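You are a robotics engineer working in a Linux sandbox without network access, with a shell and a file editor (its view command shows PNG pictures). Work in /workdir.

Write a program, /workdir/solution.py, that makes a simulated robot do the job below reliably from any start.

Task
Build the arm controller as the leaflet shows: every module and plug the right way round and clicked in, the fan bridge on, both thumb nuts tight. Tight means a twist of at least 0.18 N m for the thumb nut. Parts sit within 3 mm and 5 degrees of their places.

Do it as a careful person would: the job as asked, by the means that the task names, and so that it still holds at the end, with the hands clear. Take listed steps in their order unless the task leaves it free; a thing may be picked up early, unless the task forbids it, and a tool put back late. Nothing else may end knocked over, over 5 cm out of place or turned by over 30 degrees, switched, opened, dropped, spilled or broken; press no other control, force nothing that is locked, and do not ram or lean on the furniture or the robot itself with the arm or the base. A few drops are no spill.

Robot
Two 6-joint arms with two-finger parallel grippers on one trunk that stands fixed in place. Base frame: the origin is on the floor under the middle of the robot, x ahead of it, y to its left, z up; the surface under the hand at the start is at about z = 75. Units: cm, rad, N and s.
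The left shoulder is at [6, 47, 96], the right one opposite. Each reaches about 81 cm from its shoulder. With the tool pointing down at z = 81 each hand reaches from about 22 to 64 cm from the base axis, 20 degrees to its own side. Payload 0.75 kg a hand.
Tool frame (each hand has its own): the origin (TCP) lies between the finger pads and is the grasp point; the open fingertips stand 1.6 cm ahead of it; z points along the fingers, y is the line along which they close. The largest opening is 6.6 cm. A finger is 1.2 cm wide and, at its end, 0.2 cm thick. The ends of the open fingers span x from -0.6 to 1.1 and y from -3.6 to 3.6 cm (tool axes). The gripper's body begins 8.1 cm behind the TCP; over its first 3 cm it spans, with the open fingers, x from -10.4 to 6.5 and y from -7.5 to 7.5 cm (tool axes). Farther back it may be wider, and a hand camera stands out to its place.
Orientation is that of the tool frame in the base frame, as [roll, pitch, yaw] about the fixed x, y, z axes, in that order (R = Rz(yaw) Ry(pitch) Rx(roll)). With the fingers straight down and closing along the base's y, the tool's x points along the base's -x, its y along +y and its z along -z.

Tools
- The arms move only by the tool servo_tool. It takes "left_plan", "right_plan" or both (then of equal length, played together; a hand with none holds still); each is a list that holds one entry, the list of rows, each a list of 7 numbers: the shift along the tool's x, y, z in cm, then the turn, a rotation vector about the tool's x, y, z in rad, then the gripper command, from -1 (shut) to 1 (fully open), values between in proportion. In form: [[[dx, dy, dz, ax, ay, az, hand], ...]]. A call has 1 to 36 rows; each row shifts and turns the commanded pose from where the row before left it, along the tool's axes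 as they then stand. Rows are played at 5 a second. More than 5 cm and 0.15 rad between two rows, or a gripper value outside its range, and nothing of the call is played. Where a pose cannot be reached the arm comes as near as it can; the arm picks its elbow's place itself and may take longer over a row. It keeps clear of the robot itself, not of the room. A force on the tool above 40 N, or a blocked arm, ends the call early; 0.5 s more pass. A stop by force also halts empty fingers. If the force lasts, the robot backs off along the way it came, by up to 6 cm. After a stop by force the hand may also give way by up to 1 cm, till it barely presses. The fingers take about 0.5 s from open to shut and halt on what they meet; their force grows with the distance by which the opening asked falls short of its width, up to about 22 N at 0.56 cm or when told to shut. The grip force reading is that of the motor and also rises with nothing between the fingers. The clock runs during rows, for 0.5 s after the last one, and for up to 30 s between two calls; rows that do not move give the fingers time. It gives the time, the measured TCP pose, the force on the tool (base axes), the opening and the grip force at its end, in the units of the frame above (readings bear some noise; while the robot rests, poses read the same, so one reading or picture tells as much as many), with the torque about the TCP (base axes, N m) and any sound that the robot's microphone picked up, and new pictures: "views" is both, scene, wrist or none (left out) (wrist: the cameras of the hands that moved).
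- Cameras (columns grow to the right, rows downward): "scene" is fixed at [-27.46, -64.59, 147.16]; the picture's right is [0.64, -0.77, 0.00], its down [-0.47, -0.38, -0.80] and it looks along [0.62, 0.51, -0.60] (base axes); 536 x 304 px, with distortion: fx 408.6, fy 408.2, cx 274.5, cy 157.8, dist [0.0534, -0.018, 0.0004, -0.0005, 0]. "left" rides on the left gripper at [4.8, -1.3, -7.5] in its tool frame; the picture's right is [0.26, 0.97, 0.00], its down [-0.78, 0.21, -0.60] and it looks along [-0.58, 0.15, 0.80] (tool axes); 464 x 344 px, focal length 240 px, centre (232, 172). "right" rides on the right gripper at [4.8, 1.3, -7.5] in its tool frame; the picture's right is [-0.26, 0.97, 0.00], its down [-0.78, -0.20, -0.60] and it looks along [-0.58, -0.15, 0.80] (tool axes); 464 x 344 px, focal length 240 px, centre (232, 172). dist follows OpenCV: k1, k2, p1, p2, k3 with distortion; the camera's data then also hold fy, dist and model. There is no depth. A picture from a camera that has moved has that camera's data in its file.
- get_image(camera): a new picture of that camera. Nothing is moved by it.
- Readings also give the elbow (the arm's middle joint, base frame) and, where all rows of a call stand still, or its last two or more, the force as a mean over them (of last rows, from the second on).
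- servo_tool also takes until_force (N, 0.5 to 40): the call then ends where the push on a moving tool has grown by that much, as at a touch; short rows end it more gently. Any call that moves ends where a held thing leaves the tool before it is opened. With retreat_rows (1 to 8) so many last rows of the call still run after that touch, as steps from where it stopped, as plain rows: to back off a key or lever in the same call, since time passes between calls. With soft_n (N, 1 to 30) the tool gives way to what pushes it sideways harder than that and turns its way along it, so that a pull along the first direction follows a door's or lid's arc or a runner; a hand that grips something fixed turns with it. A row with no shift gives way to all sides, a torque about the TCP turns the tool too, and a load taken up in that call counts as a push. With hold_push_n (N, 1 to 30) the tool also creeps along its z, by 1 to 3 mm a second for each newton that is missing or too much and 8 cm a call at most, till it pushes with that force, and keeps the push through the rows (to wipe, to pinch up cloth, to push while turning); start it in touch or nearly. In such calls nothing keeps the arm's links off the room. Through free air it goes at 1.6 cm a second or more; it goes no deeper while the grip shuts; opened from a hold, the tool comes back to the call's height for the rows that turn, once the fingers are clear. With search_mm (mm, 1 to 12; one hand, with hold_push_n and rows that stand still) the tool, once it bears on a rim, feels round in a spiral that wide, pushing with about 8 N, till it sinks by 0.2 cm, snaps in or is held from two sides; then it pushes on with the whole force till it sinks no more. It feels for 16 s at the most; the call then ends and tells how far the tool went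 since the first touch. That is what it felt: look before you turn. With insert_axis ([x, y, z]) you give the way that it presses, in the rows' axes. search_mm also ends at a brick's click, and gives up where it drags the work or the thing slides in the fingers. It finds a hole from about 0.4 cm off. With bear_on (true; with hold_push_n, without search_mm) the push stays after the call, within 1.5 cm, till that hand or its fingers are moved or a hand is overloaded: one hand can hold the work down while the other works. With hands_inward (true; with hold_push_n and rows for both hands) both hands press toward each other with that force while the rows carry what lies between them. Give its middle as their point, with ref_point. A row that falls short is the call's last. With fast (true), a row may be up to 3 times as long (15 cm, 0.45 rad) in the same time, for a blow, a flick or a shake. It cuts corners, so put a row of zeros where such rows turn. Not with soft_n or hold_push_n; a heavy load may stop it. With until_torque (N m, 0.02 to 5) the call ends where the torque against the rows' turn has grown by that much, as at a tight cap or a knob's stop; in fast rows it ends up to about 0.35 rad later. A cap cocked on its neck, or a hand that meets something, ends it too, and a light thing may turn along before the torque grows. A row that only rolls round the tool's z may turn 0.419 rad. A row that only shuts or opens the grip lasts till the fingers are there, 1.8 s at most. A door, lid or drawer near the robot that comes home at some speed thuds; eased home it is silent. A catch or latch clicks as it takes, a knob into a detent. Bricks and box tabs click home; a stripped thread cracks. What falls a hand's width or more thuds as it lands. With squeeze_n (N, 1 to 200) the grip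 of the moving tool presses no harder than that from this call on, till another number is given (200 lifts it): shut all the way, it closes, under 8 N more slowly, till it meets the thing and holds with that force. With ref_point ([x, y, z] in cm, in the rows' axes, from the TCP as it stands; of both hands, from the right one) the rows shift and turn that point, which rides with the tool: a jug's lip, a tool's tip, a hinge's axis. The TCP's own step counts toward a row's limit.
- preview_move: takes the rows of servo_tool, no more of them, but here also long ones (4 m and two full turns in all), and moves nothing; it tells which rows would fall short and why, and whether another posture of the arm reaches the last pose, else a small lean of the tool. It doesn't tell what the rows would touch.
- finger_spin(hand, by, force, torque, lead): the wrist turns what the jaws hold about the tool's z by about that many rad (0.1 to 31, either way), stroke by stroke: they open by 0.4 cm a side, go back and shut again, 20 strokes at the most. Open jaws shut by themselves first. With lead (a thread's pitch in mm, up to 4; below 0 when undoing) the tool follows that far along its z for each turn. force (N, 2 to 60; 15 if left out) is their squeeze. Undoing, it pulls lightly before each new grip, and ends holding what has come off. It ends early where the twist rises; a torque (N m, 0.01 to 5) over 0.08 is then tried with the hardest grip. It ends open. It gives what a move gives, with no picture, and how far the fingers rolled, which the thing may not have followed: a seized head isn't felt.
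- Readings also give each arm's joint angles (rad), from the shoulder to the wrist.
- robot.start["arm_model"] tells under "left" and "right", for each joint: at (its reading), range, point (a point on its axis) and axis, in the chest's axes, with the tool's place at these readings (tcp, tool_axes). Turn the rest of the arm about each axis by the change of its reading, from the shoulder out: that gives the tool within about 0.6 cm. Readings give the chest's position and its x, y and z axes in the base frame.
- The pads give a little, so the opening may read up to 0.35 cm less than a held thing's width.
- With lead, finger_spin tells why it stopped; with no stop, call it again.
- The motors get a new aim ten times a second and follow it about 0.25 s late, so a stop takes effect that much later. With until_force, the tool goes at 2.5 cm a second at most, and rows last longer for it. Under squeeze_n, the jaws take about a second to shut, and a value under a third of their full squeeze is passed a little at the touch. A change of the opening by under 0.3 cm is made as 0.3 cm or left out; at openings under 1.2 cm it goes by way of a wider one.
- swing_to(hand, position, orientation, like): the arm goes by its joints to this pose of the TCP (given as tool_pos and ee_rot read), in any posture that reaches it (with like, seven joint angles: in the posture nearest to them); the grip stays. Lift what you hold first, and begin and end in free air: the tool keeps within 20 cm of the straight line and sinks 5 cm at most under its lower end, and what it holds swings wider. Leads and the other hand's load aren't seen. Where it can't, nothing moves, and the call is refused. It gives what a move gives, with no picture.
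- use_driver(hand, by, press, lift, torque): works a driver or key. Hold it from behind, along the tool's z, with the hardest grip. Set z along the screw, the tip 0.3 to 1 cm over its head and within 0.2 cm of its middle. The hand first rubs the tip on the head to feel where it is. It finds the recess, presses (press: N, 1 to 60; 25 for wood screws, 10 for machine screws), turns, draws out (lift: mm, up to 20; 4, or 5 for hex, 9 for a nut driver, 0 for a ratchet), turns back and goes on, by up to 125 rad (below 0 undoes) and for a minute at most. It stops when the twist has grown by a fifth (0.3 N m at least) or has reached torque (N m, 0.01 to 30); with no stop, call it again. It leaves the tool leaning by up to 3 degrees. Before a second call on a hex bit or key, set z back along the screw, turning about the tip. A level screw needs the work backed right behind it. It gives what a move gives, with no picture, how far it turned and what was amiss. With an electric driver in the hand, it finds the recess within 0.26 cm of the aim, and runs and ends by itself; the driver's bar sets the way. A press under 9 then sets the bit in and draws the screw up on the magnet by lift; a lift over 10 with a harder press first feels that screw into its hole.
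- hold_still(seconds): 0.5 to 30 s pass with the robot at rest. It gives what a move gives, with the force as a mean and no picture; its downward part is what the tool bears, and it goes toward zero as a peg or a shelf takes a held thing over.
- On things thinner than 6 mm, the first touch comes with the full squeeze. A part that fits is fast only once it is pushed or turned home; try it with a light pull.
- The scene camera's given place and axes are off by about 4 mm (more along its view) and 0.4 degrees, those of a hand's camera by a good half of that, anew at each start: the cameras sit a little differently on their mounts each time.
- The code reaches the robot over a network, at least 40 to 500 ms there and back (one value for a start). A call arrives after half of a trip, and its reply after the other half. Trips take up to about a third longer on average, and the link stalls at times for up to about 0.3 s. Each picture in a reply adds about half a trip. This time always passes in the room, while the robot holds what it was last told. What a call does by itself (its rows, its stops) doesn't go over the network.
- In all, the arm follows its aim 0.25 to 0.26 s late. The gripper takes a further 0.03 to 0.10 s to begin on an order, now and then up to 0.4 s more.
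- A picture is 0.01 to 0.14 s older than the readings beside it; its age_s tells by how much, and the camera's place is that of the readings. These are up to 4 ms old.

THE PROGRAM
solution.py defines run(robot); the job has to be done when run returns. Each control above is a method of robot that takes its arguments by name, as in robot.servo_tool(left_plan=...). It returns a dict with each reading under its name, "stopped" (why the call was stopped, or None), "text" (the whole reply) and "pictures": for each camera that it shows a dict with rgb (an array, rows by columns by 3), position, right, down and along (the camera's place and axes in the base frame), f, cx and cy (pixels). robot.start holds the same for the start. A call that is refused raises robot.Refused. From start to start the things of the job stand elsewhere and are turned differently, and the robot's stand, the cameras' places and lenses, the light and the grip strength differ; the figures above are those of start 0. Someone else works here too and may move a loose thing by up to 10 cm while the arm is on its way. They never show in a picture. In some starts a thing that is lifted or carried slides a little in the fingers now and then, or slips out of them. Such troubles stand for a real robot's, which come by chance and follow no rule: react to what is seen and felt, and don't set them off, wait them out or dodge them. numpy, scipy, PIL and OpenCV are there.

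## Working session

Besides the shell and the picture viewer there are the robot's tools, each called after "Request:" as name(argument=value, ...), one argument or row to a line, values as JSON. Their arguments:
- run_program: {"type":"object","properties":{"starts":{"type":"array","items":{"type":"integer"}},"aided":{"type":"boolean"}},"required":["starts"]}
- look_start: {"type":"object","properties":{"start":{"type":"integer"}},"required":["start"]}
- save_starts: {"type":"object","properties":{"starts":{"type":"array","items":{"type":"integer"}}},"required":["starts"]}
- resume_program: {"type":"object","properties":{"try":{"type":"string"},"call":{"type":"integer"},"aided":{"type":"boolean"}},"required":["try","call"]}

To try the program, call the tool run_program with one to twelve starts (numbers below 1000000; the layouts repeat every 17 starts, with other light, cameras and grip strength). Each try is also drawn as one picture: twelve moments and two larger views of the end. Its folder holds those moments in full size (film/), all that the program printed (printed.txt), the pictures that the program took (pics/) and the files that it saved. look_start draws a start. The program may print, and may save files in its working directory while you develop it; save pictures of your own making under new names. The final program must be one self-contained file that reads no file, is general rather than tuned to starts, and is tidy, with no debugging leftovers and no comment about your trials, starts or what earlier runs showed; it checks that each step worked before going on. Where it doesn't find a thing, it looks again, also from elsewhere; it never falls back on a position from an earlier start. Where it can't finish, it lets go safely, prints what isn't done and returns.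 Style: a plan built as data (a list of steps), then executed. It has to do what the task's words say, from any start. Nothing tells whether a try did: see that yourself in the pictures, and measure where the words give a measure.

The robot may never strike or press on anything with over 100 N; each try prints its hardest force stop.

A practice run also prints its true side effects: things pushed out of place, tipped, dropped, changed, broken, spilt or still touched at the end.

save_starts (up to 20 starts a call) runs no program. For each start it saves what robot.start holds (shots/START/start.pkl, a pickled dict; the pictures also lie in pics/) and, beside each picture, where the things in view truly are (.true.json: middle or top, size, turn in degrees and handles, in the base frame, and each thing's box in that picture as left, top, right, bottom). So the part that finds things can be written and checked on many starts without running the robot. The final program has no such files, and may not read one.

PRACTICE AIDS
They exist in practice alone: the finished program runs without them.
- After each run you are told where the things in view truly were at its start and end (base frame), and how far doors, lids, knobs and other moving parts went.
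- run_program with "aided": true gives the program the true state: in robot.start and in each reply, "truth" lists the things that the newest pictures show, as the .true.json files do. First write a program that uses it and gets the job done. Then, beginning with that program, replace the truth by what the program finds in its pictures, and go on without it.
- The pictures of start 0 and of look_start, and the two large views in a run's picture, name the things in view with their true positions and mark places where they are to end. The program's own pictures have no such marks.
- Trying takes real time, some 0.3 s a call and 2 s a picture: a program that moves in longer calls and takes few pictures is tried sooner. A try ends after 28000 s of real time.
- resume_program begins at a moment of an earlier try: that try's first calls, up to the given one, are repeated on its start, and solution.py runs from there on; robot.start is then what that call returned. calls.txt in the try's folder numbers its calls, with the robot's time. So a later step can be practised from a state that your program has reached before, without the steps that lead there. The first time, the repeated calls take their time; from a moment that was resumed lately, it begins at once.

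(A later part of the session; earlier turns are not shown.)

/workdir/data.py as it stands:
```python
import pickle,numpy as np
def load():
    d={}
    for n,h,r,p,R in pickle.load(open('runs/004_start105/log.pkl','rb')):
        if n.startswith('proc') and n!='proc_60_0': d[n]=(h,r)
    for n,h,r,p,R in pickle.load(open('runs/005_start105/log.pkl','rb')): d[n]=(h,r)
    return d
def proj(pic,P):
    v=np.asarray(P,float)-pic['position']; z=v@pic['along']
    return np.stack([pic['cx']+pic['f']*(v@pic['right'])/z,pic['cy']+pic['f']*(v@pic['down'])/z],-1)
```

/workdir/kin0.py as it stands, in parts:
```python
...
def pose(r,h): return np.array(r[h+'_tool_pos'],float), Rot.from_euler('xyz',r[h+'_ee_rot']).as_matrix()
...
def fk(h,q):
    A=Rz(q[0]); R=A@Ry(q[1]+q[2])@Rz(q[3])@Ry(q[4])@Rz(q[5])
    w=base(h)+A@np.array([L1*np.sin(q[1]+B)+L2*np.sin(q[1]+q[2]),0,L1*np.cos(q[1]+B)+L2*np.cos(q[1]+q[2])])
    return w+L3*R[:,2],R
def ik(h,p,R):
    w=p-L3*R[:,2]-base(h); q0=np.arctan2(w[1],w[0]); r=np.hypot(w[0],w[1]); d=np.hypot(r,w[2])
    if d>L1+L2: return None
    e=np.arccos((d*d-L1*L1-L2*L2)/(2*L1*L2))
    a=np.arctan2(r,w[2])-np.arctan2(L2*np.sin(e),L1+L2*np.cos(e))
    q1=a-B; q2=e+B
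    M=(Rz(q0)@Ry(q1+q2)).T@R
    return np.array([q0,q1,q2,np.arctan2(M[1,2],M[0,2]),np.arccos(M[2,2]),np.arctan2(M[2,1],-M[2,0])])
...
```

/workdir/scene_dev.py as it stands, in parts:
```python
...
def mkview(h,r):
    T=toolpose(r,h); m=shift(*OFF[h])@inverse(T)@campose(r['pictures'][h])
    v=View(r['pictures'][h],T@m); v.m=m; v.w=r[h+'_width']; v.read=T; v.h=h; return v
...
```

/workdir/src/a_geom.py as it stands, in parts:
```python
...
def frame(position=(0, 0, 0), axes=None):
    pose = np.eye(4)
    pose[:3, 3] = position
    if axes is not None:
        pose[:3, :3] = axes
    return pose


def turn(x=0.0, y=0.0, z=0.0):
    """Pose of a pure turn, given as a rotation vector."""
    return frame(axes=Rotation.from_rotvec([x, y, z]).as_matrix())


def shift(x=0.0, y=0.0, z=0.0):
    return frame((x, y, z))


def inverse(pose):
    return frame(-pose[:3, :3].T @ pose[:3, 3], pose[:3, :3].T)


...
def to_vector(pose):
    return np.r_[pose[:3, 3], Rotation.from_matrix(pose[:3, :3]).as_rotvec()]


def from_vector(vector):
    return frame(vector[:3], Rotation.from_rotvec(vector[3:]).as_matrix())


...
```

View /workdir/v/a.png

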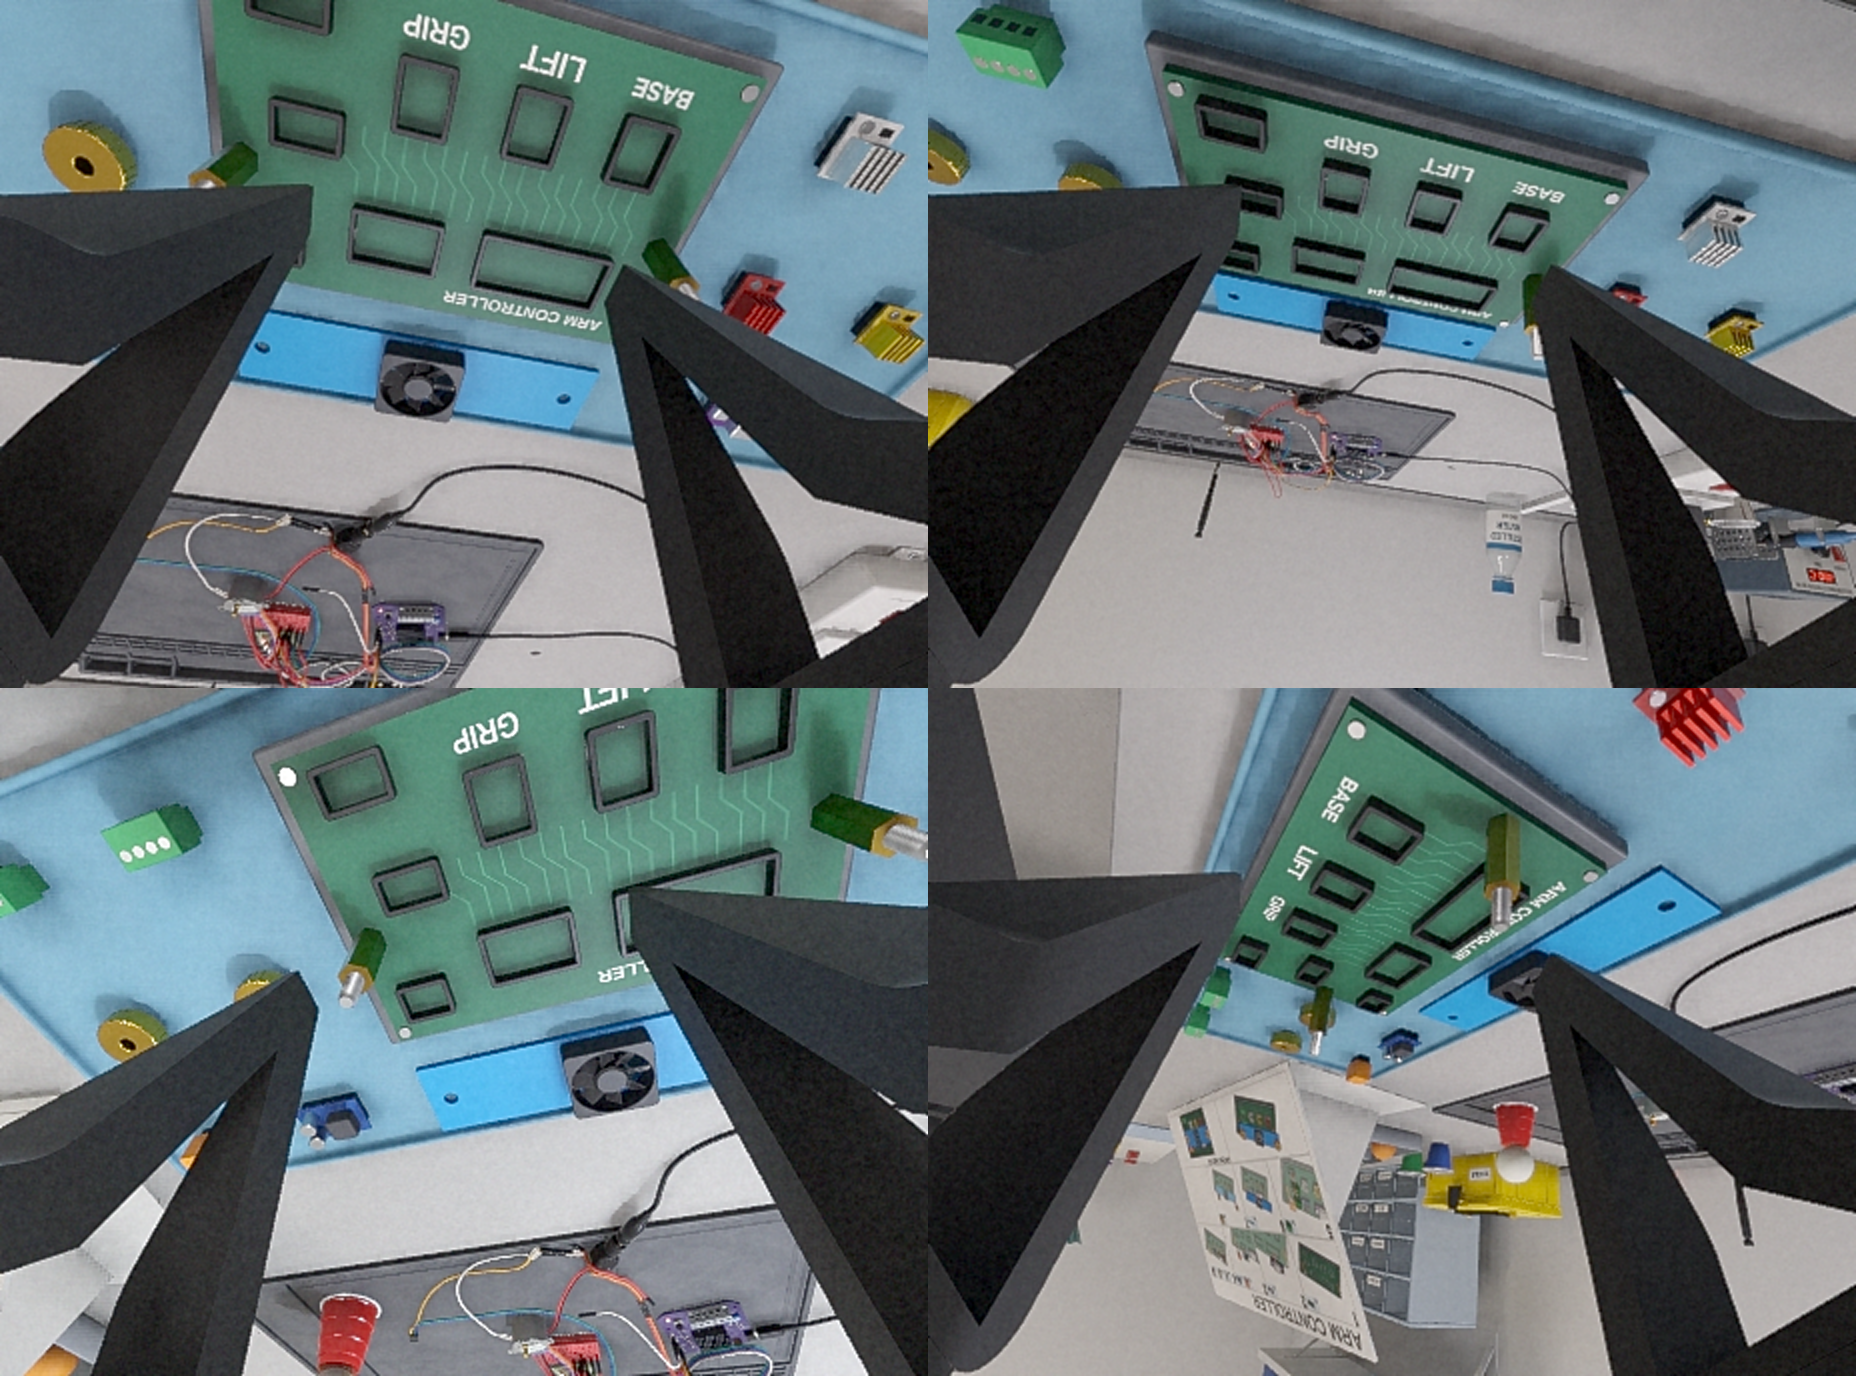

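```bash
cd /workdir && export OMP_NUM_THREADS=1 OPENBLAS_NUM_THREADS=1 && cat solution.py && cat > t2.py <<'E'
import pickle,numpy as np
from kin0 import *
np.set_printoptions(precision=3,suppress=True,linewidth=200)
D=pickle.load(open('runs/005_start105/fric.pkl','rb'))
print(type(D),len(D)); 
x=D[0] if isinstance(D,list) else list(D.values())[0]
print(type(x),len(x)); print(x[0] if isinstance(x,list) else x)
E
python t2.py
```

```text
import sys,pickle; sys.path.insert(0,'/workdir')
from kin0 import *
def run(robot):
    L,Rr=Arm(robot,'left'),Arm(robot,'right')
    log=[]
    def shot(a,p,R,name,**kw):
        r=a.go(p,R,views='wrist',**kw); log.append((name,a.h,r,np.array(p),R)); return r
    Rr.go([26,-22,105],ori())
    def orbit(a,name,c,views):
        for yaw,pitch,ang,tz in views:
            R=ori(yaw,pitch); camoff=R@np.array([4.8,-1.3 if a.h=='left' else 1.3,-7.5])
            h=tz+camoff[2]-76.5
            dirn=np.array([np.cos(np.radians(yaw)),np.sin(np.radians(yaw)),0])
            side=R[:,1]*(-1.3 if a.h=='left' else 1.3)
            cam=np.array([c[0],c[1],76.5+h])-dirn*h*np.tan(np.radians(ang))+side
            p=cam-camoff
            q=ik(a.h,p,R)
            if q is None or q[2]<0.4 or abs(q[5])>2.9 or q[4]>2.15: print('skip',name,yaw,pitch); continue
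            if a.p[2]<87: a.go([a.p[0],a.p[1],88],a.R,still=0)
            a.go([p[0],p[1],max(88,p[2])],R,still=0)
            shot(a,p,R,'%s_%d_%d'%(name,yaw,pitch))
    std=[(0,0,28,81.5),(0,-25,5,82),(0,35,58,83),(-70,0,28,82),(-70,35,58,83),(-130,10,42,82)]
    orbit(L,'yellow',(35,25.5),std+[(-170,20,52,82)])
    orbit(L,'white',(28.5,18.5),[(-70,35,58,83),(0,0,28,82)])
    orbit(L,'red',(35,18.5),[(0,0,28,85),(-70,35,58,83)])
    orbit(L,'bridge',(43.2,5),[(-60,0,28,85),(-60,25,55,86),(0,0,28,85),(0,-25,5,86),(0,25,50,86)])
    orbit(L,'board',(32.7,5),[(0,0,20,86),(0,-25,0,87),(0,-20,0,92),(0,25,50,86),(-60,0,20,86),(-70,30,55,86),(-120,0,20,87),(45,0,20,86)])
    L.go([33,5,95],ori());L.go([36,16,90],ori())
    rng=np.random.default_rng(0)
    L.log=[]
    for c in ([36,16,90],[44,6,90]):
        for i in range(40):
            s=[1,0.3,0.1,0.05][i//10]
            L.go(np.array(c)+rng.normal(size=3)*s,ori(*rng.normal(size=3)*s*2),still=[2,0,4][i%3])
    pickle.dump(L.log,open('fric.pkl','wb'))
    L.go([30,30,100],ori())
    Rr.go([30,-12,95],ori())
    std=[(0,0,28,81.5),(0,-25,5,82),(0,35,58,83),(70,0,28,82),(70,35,58,83)]
    orbit(Rr,'plug',(28,-8.5),std+[(130,10,42,82),(170,20,52,82),(-60,0,28,85)])
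    orbit(Rr,'nut',(35.2,-8.5),[(0,0,28,82),(0,35,58,83),(40,40,68,83)])
    orbit(Rr,'reg',(42.5,-9),[(0,0,28,81.5),(0,-25,5,82),(0,35,58,83),(60,0,28,82),(45,35,58,83),(-50,0,28,85)])
    orbit(Rr,'relay',(42.5,-15),[(0,0,28,81.5),(0,35,58,83),(-30,20,50,84)])
    Rr.go([35,-10,95],ori())
    orbit(Rr,'boardR',(32.7,2),[(0,0,20,86),(0,-25,0,87),(60,0,20,86),(70,30,55,86)])
    Rr.go([35,-10,95],ori())
    for g in (1,0.5,0,-0.5,-1):
        shot(Rr,[35,-10,95],ori(),'gripR%.1f'%g,g=g,still=4)
        shot(L,[35,25,95],ori(),'gripL%.1f'%g,g=g,still=4)
    pickle.dump(log,open('log.pkl','wb'))
<class 'list'> 80
<class 'tuple'> 3
(array([36.126, 15.868, 90.64 ]), array([[-1.   , -0.003, -0.019],
       [-0.004,  1.   ,  0.013],
       [ 0.019,  0.013, -1.   ]]), {'stopped': None, 'text': "time_s: 128.0\nleft_tool_pos: [36.08, 15.9, 90.29]\nleft_ee_rot: [3.121, -0.024, -3.14]\nleft_ft_force: [-1.3, 1.6, -2.3]\nleft_mean force: [-1.1, 1.23, -1.64]\nleft_ft_torque: [-0.07, -0.08, 0.0]\nleft_width: 6.6\nleft_grasp_force: 0.1\nleft_joint angles: [0.801, 0.365, 0.0, 1.606, 0.003, 1.203, 0.799]\nleft_elbow: [17.32, 35.31, 121.9]\nright_tool_pos: [26.01, -22.13, 105.14]\nright_ee_rot: [-3.14, 0.005, 3.142]\nright_ft_force: [0.3, 0.0, 0.4]\nright_mean force: [-0.2, 0.3, -0.02]\nright_ft_torque: [-0.04, -0.03, 0.02]\nright_width: 6.6\nright_grasp_force: 0.2\nright_joint angles: [0.895, -0.133, 0.0, 1.751, -0.003, 1.522, 0.895]\nright_elbow: [7.21, -45.5, 126.51]\nleft joints allow a turn about the tool's z of: [3.84, -2.269]\nchest position: [-0.01, 0.02, 96.0]\nchest axes: [[1.0, 0.0, 0.0], [0.0, 1.0, 0.0], [0.0, 0.0, 1.0]]", 'time_s': 128.0, 'left_tool_pos': [36.08, 15.9, 90.29], 'left_ee_rot': [3.121, -0.024, -3.14], 'left_ft_force': [-1.3, 1.6, -2.3], 'left_mean force': [-1.1,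 1.23, -1.64], 'left_ft_torque': [-0.07, -0.08, 0.0], 'left_width': 6.6, 'left_grasp_force': 0.1, 'left_joint angles': [0.801, 0.365, 0.0, 1.606, 0.003, 1.203, 0.799], 'left_elbow': [17.32, 35.31, 121.9], 'right_tool_pos': [26.01, -22.13, 105.14], 'right_ee_rot': [-3.14, 0.005, 3.142], 'right_ft_force': [0.3, 0.0, 0.4], 'right_mean force': [-0.2, 0.3, -0.02], 'right_ft_torque': [-0.04, -0.03, 0.02], 'right_width': 6.6, 'right_grasp_force': 0.2, 'right_joint angles': [0.895, -0.133, 0.0, 1.751, -0.003, 1.522, 0.895], 'right_elbow': [7.21, -45.5, 126.51], "left joints allow a turn about the tool's z of": [3.84, -2.269], 'chest position': [-0.01, 0.02, 96.0], 'chest axes': [[1.0, 0.0, 0.0], [0.0, 1.0, 0.0], [0.0, 0.0, 1.0]]})
```

```bash
cd /workdir && export OMP_NUM_THREADS=1 OPENBLAS_NUM_THREADS=1 && cat > t2.py <<'E'
import pickle,numpy as np
from kin0 import *
np.set_printoptions(precision=3,suppress=True,linewidth=200)
D=pickle.load(open('runs/005_start105/fric.pkl','rb'))
def jac(h,q):
    p,R=fk(h,q); J=np.zeros((6,6))
    for i in range(6):
        d=np.zeros(6); d[i]=1e-5; p2,R2=fk(h,q+d); J[:3,i]=(p2-p)/1e-5/100; J[3:,i]=Rot.from_matrix(R2@R.T).as_rotvec()/1e-5
    return J
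E_=[];T=[]
for p,R,r in D:
    qc=ik('left',p,R); qm=ik('left',*pose(r,'left'))
    F=np.r_[r.get('left_mean force',r['left_ft_force']),r['left_ft_torque']]
    E_.append((qm-qc)*1000); T.append(jac('left',qm).T@F)
E_=np.array(E_);T=np.array(T)
for j in range(6):
    A=np.c_[T[:,j],np.ones(len(T))]; c=np.linalg.lstsq(A,E_[:,j],rcond=None)[0]
    print(j,'mrad per Nm',c,'res',(A@c-E_[:,j]).std(),'std',E_[:,j].std(),'tau range',T[:,j].min(),T[:,j].max())
import matplotlib; matplotlib.use('Agg'); import matplotlib.pyplot as plt
f,a=plt.subplots(2,3,figsize=(14,8))
for j in range(6): a.flat[j].scatter(T[:,j],E_[:,j],c=np.arange(80))
plt.savefig('v/a.png')
E
python t2.py
cat > t3.py <<'E'
from scene_dev import *
import kin0
from scipy.optimize import least_squares
d=load(); poses=pickle.load(open('poses.pkl','rb'))
for h in ('left','right'):
    rows=[]
    for n,(hh,r) in d.items():
        if hh!=h or n not in poses or n.startswith('grip') or n in('plug_0_35','plug_170_20'): continue
        v=mkview(h,r); true=poses[n]@inverse(v.m); q=kin0.ik(h,v.read[:3,3],v.read[:3,:3])
        rows.append((n,v.read,true,q))
        e=np.r_[true[:3,3]-v.read[:3,3],np.degrees(Rotation.from_matrix(true[:3,:3]@v.read[:3,:3].T).as_rotvec())]
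        t=to_vector(inverse(v.read)@true); t[3:]*=57.3
        print('%16s'%n,'world',e,'tool',t,q)
    def model(x,q,mode):
        dq=x[:6]*('j' in mode)
        p,R=kin0.fk(h,q+dq); T=frame(p,R)
        if 't' in mode: T=T@from_vector(x[6:12])
        if 'b' in mode: T=shift(35,5,76)@from_vector(x[12:18])@shift(-35,-5,-76)@T
        if 'w' in mode: T=frame(T[:3,3]+x[18:21],turn(*x[21:24])[:3,:3]@T[:3,:3])
        return T
    for mode in ('t','w','j','jt','tw','jb','jtb','jtw'):
        def f(x): return np.r_[np.concatenate([to_vector(inverse(model(x,q,mode))@true)*[1,1,1,20,20,20] for n,read,true,q in rows]),x*0.01]
        s=least_squares(f,np.zeros(24)); res=s.fun[:-24].reshape(-1,6)/[1,1,1,20/57.3,20/57.3,20/57.3]
        print(h,mode,'rms',np.sqrt((res**2).mean(0)),'\n    ',s.x[:6]*57.3,s.x[6:9],s.x[9:12]*57.3,s.x[12:15],s.x[15:18]*57.3,s.x[18:21],s.x[21:]*57.3)
E
python t3.py
```

```text
0 mrad per Nm [-1.246 -0.776] res 2.0725157650950616 std 2.08234937621313 tau range -0.48275621207381353 0.4917382552145202
1 mrad per Nm [-7.247 10.355] res 10.995362688678943 std 11.640780128666984 tau range -1.2705155097161234 1.4113643200139359
2 mrad per Nm [ 3.793 -5.135] res 8.21835404583895 std 9.467910412495568 tau range -2.431377628831204 1.9213820134452615
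3 mrad per Nm [25.249  2.481] res 3.3361910674593123 std 3.8953574785157117 tau range -0.17622308155956454 0.2583040239236018
4 mrad per Nm [-1.271  3.597] res 6.17673376406832 std 6.290821735478288 tau range -1.9198002559926792 1.594060295446969
5 mrad per Nm [26.484 -0.984] res 3.415943540881712 std 3.4794565394550645 tau range -0.060598925311352136 0.04933801692099271
        proc_0_0 world [ 0.09 -0.04 -0.11  0.43 -0.36 -1.68] tool [-0.09 -0.04  0.11 -0.42 -0.35  1.69] [-0.62  0.44  1.81 -0.    0.89 -0.62]
      proc_0_-25 world [-0.08 -0.   -0.23  0.79 -1.07 -1.73] tool [-0.02 -0.    0.25 -1.44 -1.06  1.25] [-0.5   0.7   1.38 -0.21  1.45 -0.43]
       proc_0_35 world [ 0.05 -0.42 -0.01  0.98 -0.47 -1.86] tool [-0.03 -0.42  0.04  0.3  -0.46  2.08] [-0.97  0.21  2.32  1.18  0.55 -2.  ]
      proc_-70_0 world [ 0.1  -0.12 -0.13  0.77 -0.81 -1.92] tool [-0.14  0.06  0.14 -1.01  0.44  1.93] [-0.57  0.42  1.82 -0.    0.9   0.66]
     proc_-70_35 world [-0.07 -0.26 -0.24  1.   -0.8  -1.96] tool [-0.05 -0.16  0.32  0.27  0.66  2.23] [-0.21  0.21  2.3  -1.15  0.57  2.  ]
    proc_-130_10 world [-0.01 -0.17 -0.22  0.77 -0.84 -1.77] tool [-0.09  0.1   0.24  0.15  1.11  1.78] [-0.41  0.51  1.67 -0.2   1.01  1.97]
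      yellow_0_0 world [ 0.06 -0.1  -0.09  0.38 -0.32 -1.91] tool [-0.06 -0.1   0.09 -0.37 -0.31  1.92] [-0.68  0.27  2.09  0.    0.76 -0.67]
    yellow_0_-25 world [ 0.04  0.04 -0.1   0.12 -0.15 -1.79] tool [-0.07  0.04  0.07 -0.85 -0.13  1.58] [-0.53  0.5   1.74 -0.22  1.28 -0.41]
     yellow_0_35 world [ 0.05 -0.46 -0.    0.87 -0.5  -1.87] tool [-0.04 -0.46  0.03  0.4  -0.49  2.03] [-1.14  0.08  2.52  1.2   0.6  -2.2 ]
    yellow_-70_0 world [ 0.14 -0.15 -0.13  0.79 -0.68 -1.97] tool [-0.19  0.08  0.13 -0.89  0.5   1.98] [-0.61  0.25  2.1  -0.    0.78  0.62]
   yellow_-70_35 world [-0.11 -0.26 -0.17  1.1  -0.73 -1.93] tool [-0.07 -0.19  0.26  0.27  0.79  2.18] [-0.17  0.06  2.55 -1.27  0.56  2.19]
  yellow_-130_10 world [ 0.09 -0.19 -0.19  0.85 -0.43 -2.02] tool [-0.05  0.19  0.21  0.55  0.9   1.97] [-0.42  0.33  1.99 -0.22  0.88  1.99]
  yellow_-170_20 world [ 0.03 -0.14 -0.19  0.69 -0.54 -1.84] tool [0.07 0.14 0.18 1.17 0.63 1.54] [-0.42  0.59  1.56 -0.21  1.28  2.63]
    white_-70_35 world [-0.1  -0.3  -0.16  0.82 -0.88 -1.99] tool [-0.11 -0.2   0.27  0.28  0.45  2.26] [-0.59 -0.02  2.68 -1.72  0.35  2.26]
       white_0_0 world [ 0.55 -0.19 -0.13  0.83  0.1  -1.43] tool [-0.55 -0.19  0.13 -0.82  0.11  1.44] [-0.95  0.27  2.08  0.01  0.78 -0.96]
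         red_0_0 world [ 0.08 -0.09 -0.17  0.73 -0.79 -1.83] tool [-0.08 -0.09  0.17 -0.71 -0.78  1.84] [-0.85  0.28  1.93  0.    0.93 -0.86]
      red_-70_35 world [-0.06 -0.29 -0.18  0.9  -0.83 -1.96] tool [-0.1  -0.16  0.29  0.27  0.55  2.23] [-0.45  0.11  2.48 -1.4   0.43  2.07]
    bridge_-60_0 world [ 0.04 -0.13 -0.14  0.65 -1.35 -1.56] tool [-0.13 -0.03  0.14 -1.48 -0.1   1.57] [-0.83  0.71  1.18 -0.    1.25  0.22]
   bridge_-60_25 world [ 0.03 -0.11 -0.31  0.37 -1.44 -2.23] tool [ 0.03 -0.03  0.33 -0.34 -0.41  2.63] [-0.73  0.23  2.04 -0.3   0.47  0.56]
      bridge_0_0 world [ 0.07 -0.13 -0.1   0.75 -0.6  -1.49] tool [-0.07 -0.13  0.1  -0.74 -0.59  1.5 ] [-0.9   0.75  1.1   0.01  1.28 -0.89]
     bridge_0_25 world [ 0.05 -0.25  0.08  0.73 -0.69 -1.71] tool [-0.08 -0.25 -0.05  0.08 -0.68  1.86] [-1.14  0.51  1.56  0.51  0.93 -1.42]
       board_0_0 world [ 0.08 -0.11 -0.06  0.44 -0.61 -1.72] tool [-0.08 -0.11  0.07 -0.42 -0.61  1.72] [-1.03  0.58  1.38  0.01  1.18 -1.04]
     board_0_-25 world [ 0.04 -0.05 -0.18  0.25 -0.53 -1.42] tool [-0.11 -0.05  0.15 -0.82 -0.54  1.19] [-0.86  0.84  0.93 -0.32  1.66 -0.84]
     board_0_-20 world [ 0.09 -0.04 -0.17  0.28 -0.52 -1.32] tool [-0.14 -0.04  0.13 -0.72 -0.55  1.12] [-0.87  0.8   0.88 -0.27  1.71 -0.88]
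      board_0_25 world [ 0.03 -0.25  0.06  0.37 -0.72 -1.79] tool [-0.05 -0.25 -0.04  0.44 -0.71  1.78] [-1.36  0.42  1.72  0.53  0.97 -1.67]
     board_-60_0 world [ 0.15 -0.1  -0.1   0.4  -0.73 -1.75] tool [-0.16  0.08  0.1  -0.82 -0.03  1.75] [-1.01  0.55  1.42  0.01  1.16  0.04]
    board_-70_30 world [-0.02 -0.28 -0.35  0.49 -1.5  -2.03] tool [-0.04 -0.11  0.43 -0.33 -0.06  2.55] [-0.85  0.09  2.29 -0.63  0.31  0.94]
    board_-120_0 world [ 0.17 -0.14 -0.09  0.42 -0.76 -1.75] tool [-0.04  0.21  0.09 -0.45  0.73  1.75] [-0.97  0.56  1.38  0.    1.2   1.12]
      board_45_0 world [ 0.06 -0.22 -0.08  0.57 -0.57 -1.54] tool [ 0.11 -0.2   0.08  0.   -0.8   1.55] [-1.03  0.61  1.32  0.01  1.2  -1.81]
left t rms [0.11 0.16 0.11 0.63 0.6  0.36] 
     [0. 0. 0. 0. 0. 0.] [-0.08 -0.08  0.15] [-0.29 -0.06  1.82] [0. 0. 0.] [0. 0. 0.] [0. 0. 0.] [0. 0. 0.]
left w rms [0.1  0.13 0.09 0.26 0.3  0.25] 
     [0. 0. 0. 0. 0. 0.] [0. 0. 0.] [0. 0. 0.] [0. 0. 0.] [0. 0. 0.] [ 0.06 -0.17 -0.13] [ 0.64 -0.69 -1.79]
left j rms [0.11 0.05 0.08 0.23 0.28 0.17] 
     [-0.41  0.36 -0.36  1.04 -0.03  0.87] [0. 0. 0.] [0. 0. 0.] [0. 0. 0.] [0. 0. 0.] [0. 0. 0.] [0. 0. 0.]
left jt rms [0.1  0.05 0.07 0.21 0.25 0.16] 
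     [-0.43  0.15 -0.26  1.04 -0.04  0.57] [-0.01  0.02  0.13] [-0.12  0.13  0.28] [0. 0. 0.] [0. 0. 0.] [0. 0. 0.] [0. 0. 0.]
left tw rms [0.1  0.13 0.09 0.23 0.29 0.22] 
     [0. 0. 0. 0. 0. 0.] [-0.02 -0.02  0.05] [0.05 0.1  0.44] [-0.  0.  0.] [ 0. -0.  0.] [ 0.05 -0.15 -0.1 ] [ 0.61 -0.71 -1.36]
left jb rms [0.1  0.05 0.06 0.21 0.26 0.16] 
     [-0.37 -0.52  0.02  1.    0.08  0.99] [-0. -0.  0.] [ 0. -0.  0.] [ 0.03 -0.04 -0.57] [0.34 0.26 0.07] [0. 0. 0.] [0. 0. 0.]
left jtb rms [0.1  0.03 0.05 0.2  0.25 0.16] 
     [-0.43 -0.47  0.02  1.06  0.02  0.39] [0.   0.06 0.07] [-0.1   0.05  0.58] [ 0.04 -0.05 -0.45] [0.25 0.29 0.15] [0. 0. 0.] [0. 0. 0.]
left jtw rms [0.1  0.03 0.06 0.2  0.26 0.16] 
     [-0.27 -0.16 -0.06  1.04 -0.01  0.51] [0.   0.05 0.07] [-0.08  0.08  0.46] [-0.  0.  0.] [-0.  0.  0.] [-0.03 -0.18 -0.19] [ 0.11  0.1  -0.03]
        plug_0_0 world [ 0.27 -0.55 -0.11 -1.21  1.44 -2.42] tool [-0.27 -0.55  0.11  1.23  1.42  2.41] [ 1.09  0.48  1.71 -0.01  0.93  1.09]
      plug_0_-25 world [ 0.17 -0.38  0.17 -1.45  1.96 -1.74] tool [-0.09 -0.38 -0.23  0.6   1.94  2.2 ] [0.9  0.67 1.44 0.35 1.32 0.77]
       plug_70_0 world [ 0.24 -0.55 -0.12 -1.3   1.21 -2.45] tool [ 0.44 -0.42  0.12 -0.67  1.65  2.45] [ 1.04  0.45  1.77 -0.    0.91 -0.17]
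      plug_70_35 world [ 0.31  0.25  0.04  1.36  2.2  -1.44] tool [-0.3  -0.21  0.17 -1.2  -0.51  2.66] [ 0.93  0.12  2.45  1.77  0.17 -2.02]
     plug_130_10 world [ 0.14 -0.43 -0.06 -1.16  1.61 -2.08] tool [ 0.42  0.17 -0.01 -1.6  -0.13  2.38] [ 0.87  0.45  1.77  0.21  0.89 -1.53]
      plug_-60_0 world [ 0.3  -0.55 -0.09 -0.97  1.48 -2.41] tool [-0.63 -0.02  0.09  1.77 -0.12  2.41] [ 1.12  0.5   1.55 -0.01  1.08  2.17]
         nut_0_0 world [ 0.22 -0.51 -0.13 -1.18  1.47 -2.45] tool [-0.22 -0.51  0.13  1.21  1.45  2.45] [ 0.96  0.57  1.54 -0.    1.02  0.96]
        nut_0_35 world [ 0.77 -0.77 -0.02  0.08  0.26 -3.18] tool [-0.61 -0.77  0.46  1.78  0.24  2.64] [ 1.31  0.44  1.89 -0.86  0.83  1.92]
       nut_40_40 world [ 1.22 -0.25  0.2   1.03 -0.28 -2.8 ] tool [-0.72 -0.98  0.35  1.37 -0.89  2.52] [ 1.18  0.1   2.56 -2.08  0.35  2.48]
         reg_0_0 world [ 0.14 -0.4  -0.1  -1.14  1.32 -2.4 ] tool [-0.13 -0.41  0.1   1.15  1.31  2.4 ] [ 0.83  0.72  1.29 -0.    1.13  0.83]
       reg_0_-25 world [ 0.08 -0.41  0.16 -1.38  1.44 -1.37] tool [-0.01 -0.41 -0.18  0.68  1.44  1.83] [0.7  1.08 0.64 0.28 1.76 0.71]
        reg_0_35 world [ 0.68 -0.76 -0.12 -0.04  0.35 -3.14] tool [-0.49 -0.76  0.49  1.86  0.32  2.54] [ 1.14  0.49  1.81 -0.87  0.76  1.77]
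        reg_60_0 world [ 0.12 -0.44 -0.1  -0.9   1.52 -2.37] tool [ 0.33 -0.33  0.1  -0.84  1.56  2.37] [ 0.8   0.68  1.33 -0.    1.11 -0.25]
       reg_45_35 world [ 0.34 -0.43 -0.44 -0.51  2.01 -2.61] tool [ 0.3  -0.54  0.32  0.66  1.78  2.75] [ 0.81  0.3   2.15 -0.22  0.07  0.25]
       reg_-50_0 world [ 0.17 -0.49 -0.1  -0.68  1.53 -2.25] tool [-0.48 -0.19  0.1   1.62  0.44  2.25] [ 0.87  0.73  1.13 -0.01  1.27  1.75]
       relay_0_0 world [ 0.11 -0.41 -0.07 -0.73  1.62 -2.48] tool [-0.11 -0.41  0.07  0.74  1.6   2.49] [0.75 0.59 1.52 0.   1.02 0.74]
      relay_0_35 world [ 0.7  -0.79 -0.12 -0.    0.05 -3.16] tool [-0.51 -0.78  0.49  1.83  0.02  2.57] [ 1.07  0.37  2.03 -0.97  0.66  1.84]
    relay_-30_20 world [ 0.32 -0.65 -0.14 -0.57  0.74 -2.84] tool [-0.52 -0.4   0.33  1.79  0.31  2.37] [ 1.04  0.53  1.58 -0.41  1.05  1.77]
      boardR_0_0 world [ 0.26 -0.6  -0.09 -1.06  1.56 -2.11] tool [-0.26 -0.6   0.09  1.06  1.55  2.11] [ 1.1   0.8   0.97 -0.    1.36  1.09]
     boardR_60_0 world [ 0.3  -0.62 -0.05 -1.1   1.34 -2.15] tool [ 0.38 -0.57  0.06 -0.62  1.63  2.14] [ 1.07  0.79  1.02 -0.    1.34  0.03]
    boardR_70_30 world [ 0.18 -0.33 -0.52 -0.53  1.75 -1.7 ] tool [ 0.48 -0.28  0.32 -0.41  1.1   2.21] [ 0.98  0.22  2.08  0.36  0.34 -0.55]
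right t rms [0.39 0.25 0.19 1.07 0.84 0.21] 
     [0. 0. 0. 0. 0. 0.] [-0.14 -0.44  0.17] [0.67 0.86 2.39] [0. 0. 0.] [0. 0. 0.] [0. 0. 0.] [0. 0. 0.]
right w rms [0.29 0.17 0.17 0.62 0.77 0.48] 
     [0. 0. 0. 0. 0. 0.] [0. 0. 0.] [0. 0. 0.] [0. 0. 0.] [0. 0. 0.] [ 0.34 -0.48 -0.09] [-0.64  1.27 -2.36]
right j rms [0.08 0.11 0.07 0.23 0.25 0.11] 
     [-0.8   0.47 -0.57  0.67  1.65  1.29] [0. 0. 0.] [0. 0. 0.] [0. 0. 0.] [0. 0. 0.] [0. 0. 0.] [0. 0. 0.]
right jt rms [0.07 0.11 0.06 0.23 0.15 0.11] 
     [-0.78  0.25 -0.44  0.57  1.6   0.7 ] [0.   0.03 0.12] [0.06 0.28 0.65] [0. 0. 0.] [0. 0. 0.] [0. 0. 0.] [0. 0. 0.]
right tw rms [0.19 0.16 0.13 0.4  0.77 0.39] 
     [0. 0. 0. 0. 0. 0.] [ 0.05 -0.01  0.76] [ 0.33 -0.24  1.49] [-0. -0.  0.] [ 0. -0.  0.] [ 0.28 -0.53  0.63] [-0.64  1.37 -0.93]
right jb rms [0.05 0.05 0.04 0.15 0.18 0.12] 
     [-0.71 -0.6   0.16  0.67  1.65  1.78] [-0. -0. -0.] [-0.  0. -0.] [ 0.06  0.12 -0.63] [-0.4   0.27  0.44] [0. 0. 0.] [0. 0. 0.]
right jtb rms [0.03 0.05 0.04 0.12 0.14 0.11] 
     [-0.7  -0.59  0.23  0.61  1.59  0.95] [0.01 0.   0.14] [0.1  0.18 0.87] [ 0.08  0.14 -0.42] [-0.26  0.19  0.45] [0. 0. 0.] [0. 0. 0.]
right jtw rms [0.03 0.04 0.04 0.13 0.15 0.11] 
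     [-0.16 -0.27  0.18  0.56  1.58  0.89] [0.01 0.   0.12] [0.1  0.2  0.88] [ 0.  0. -0.] [ 0. -0.  0.] [ 0.58 -0.05 -0.13] [-0.01  0.06 -0.16]Traceback (most recent call last):
  File "/workdir/t2.py", line 19, in <module>
    import matplotlib; matplotlib.use('Agg'); import matplotlib.pyplot as plt
    ^^^^^^^^^^^^^^^^^
ModuleNotFoundError: No module named 'matplotlib'
```

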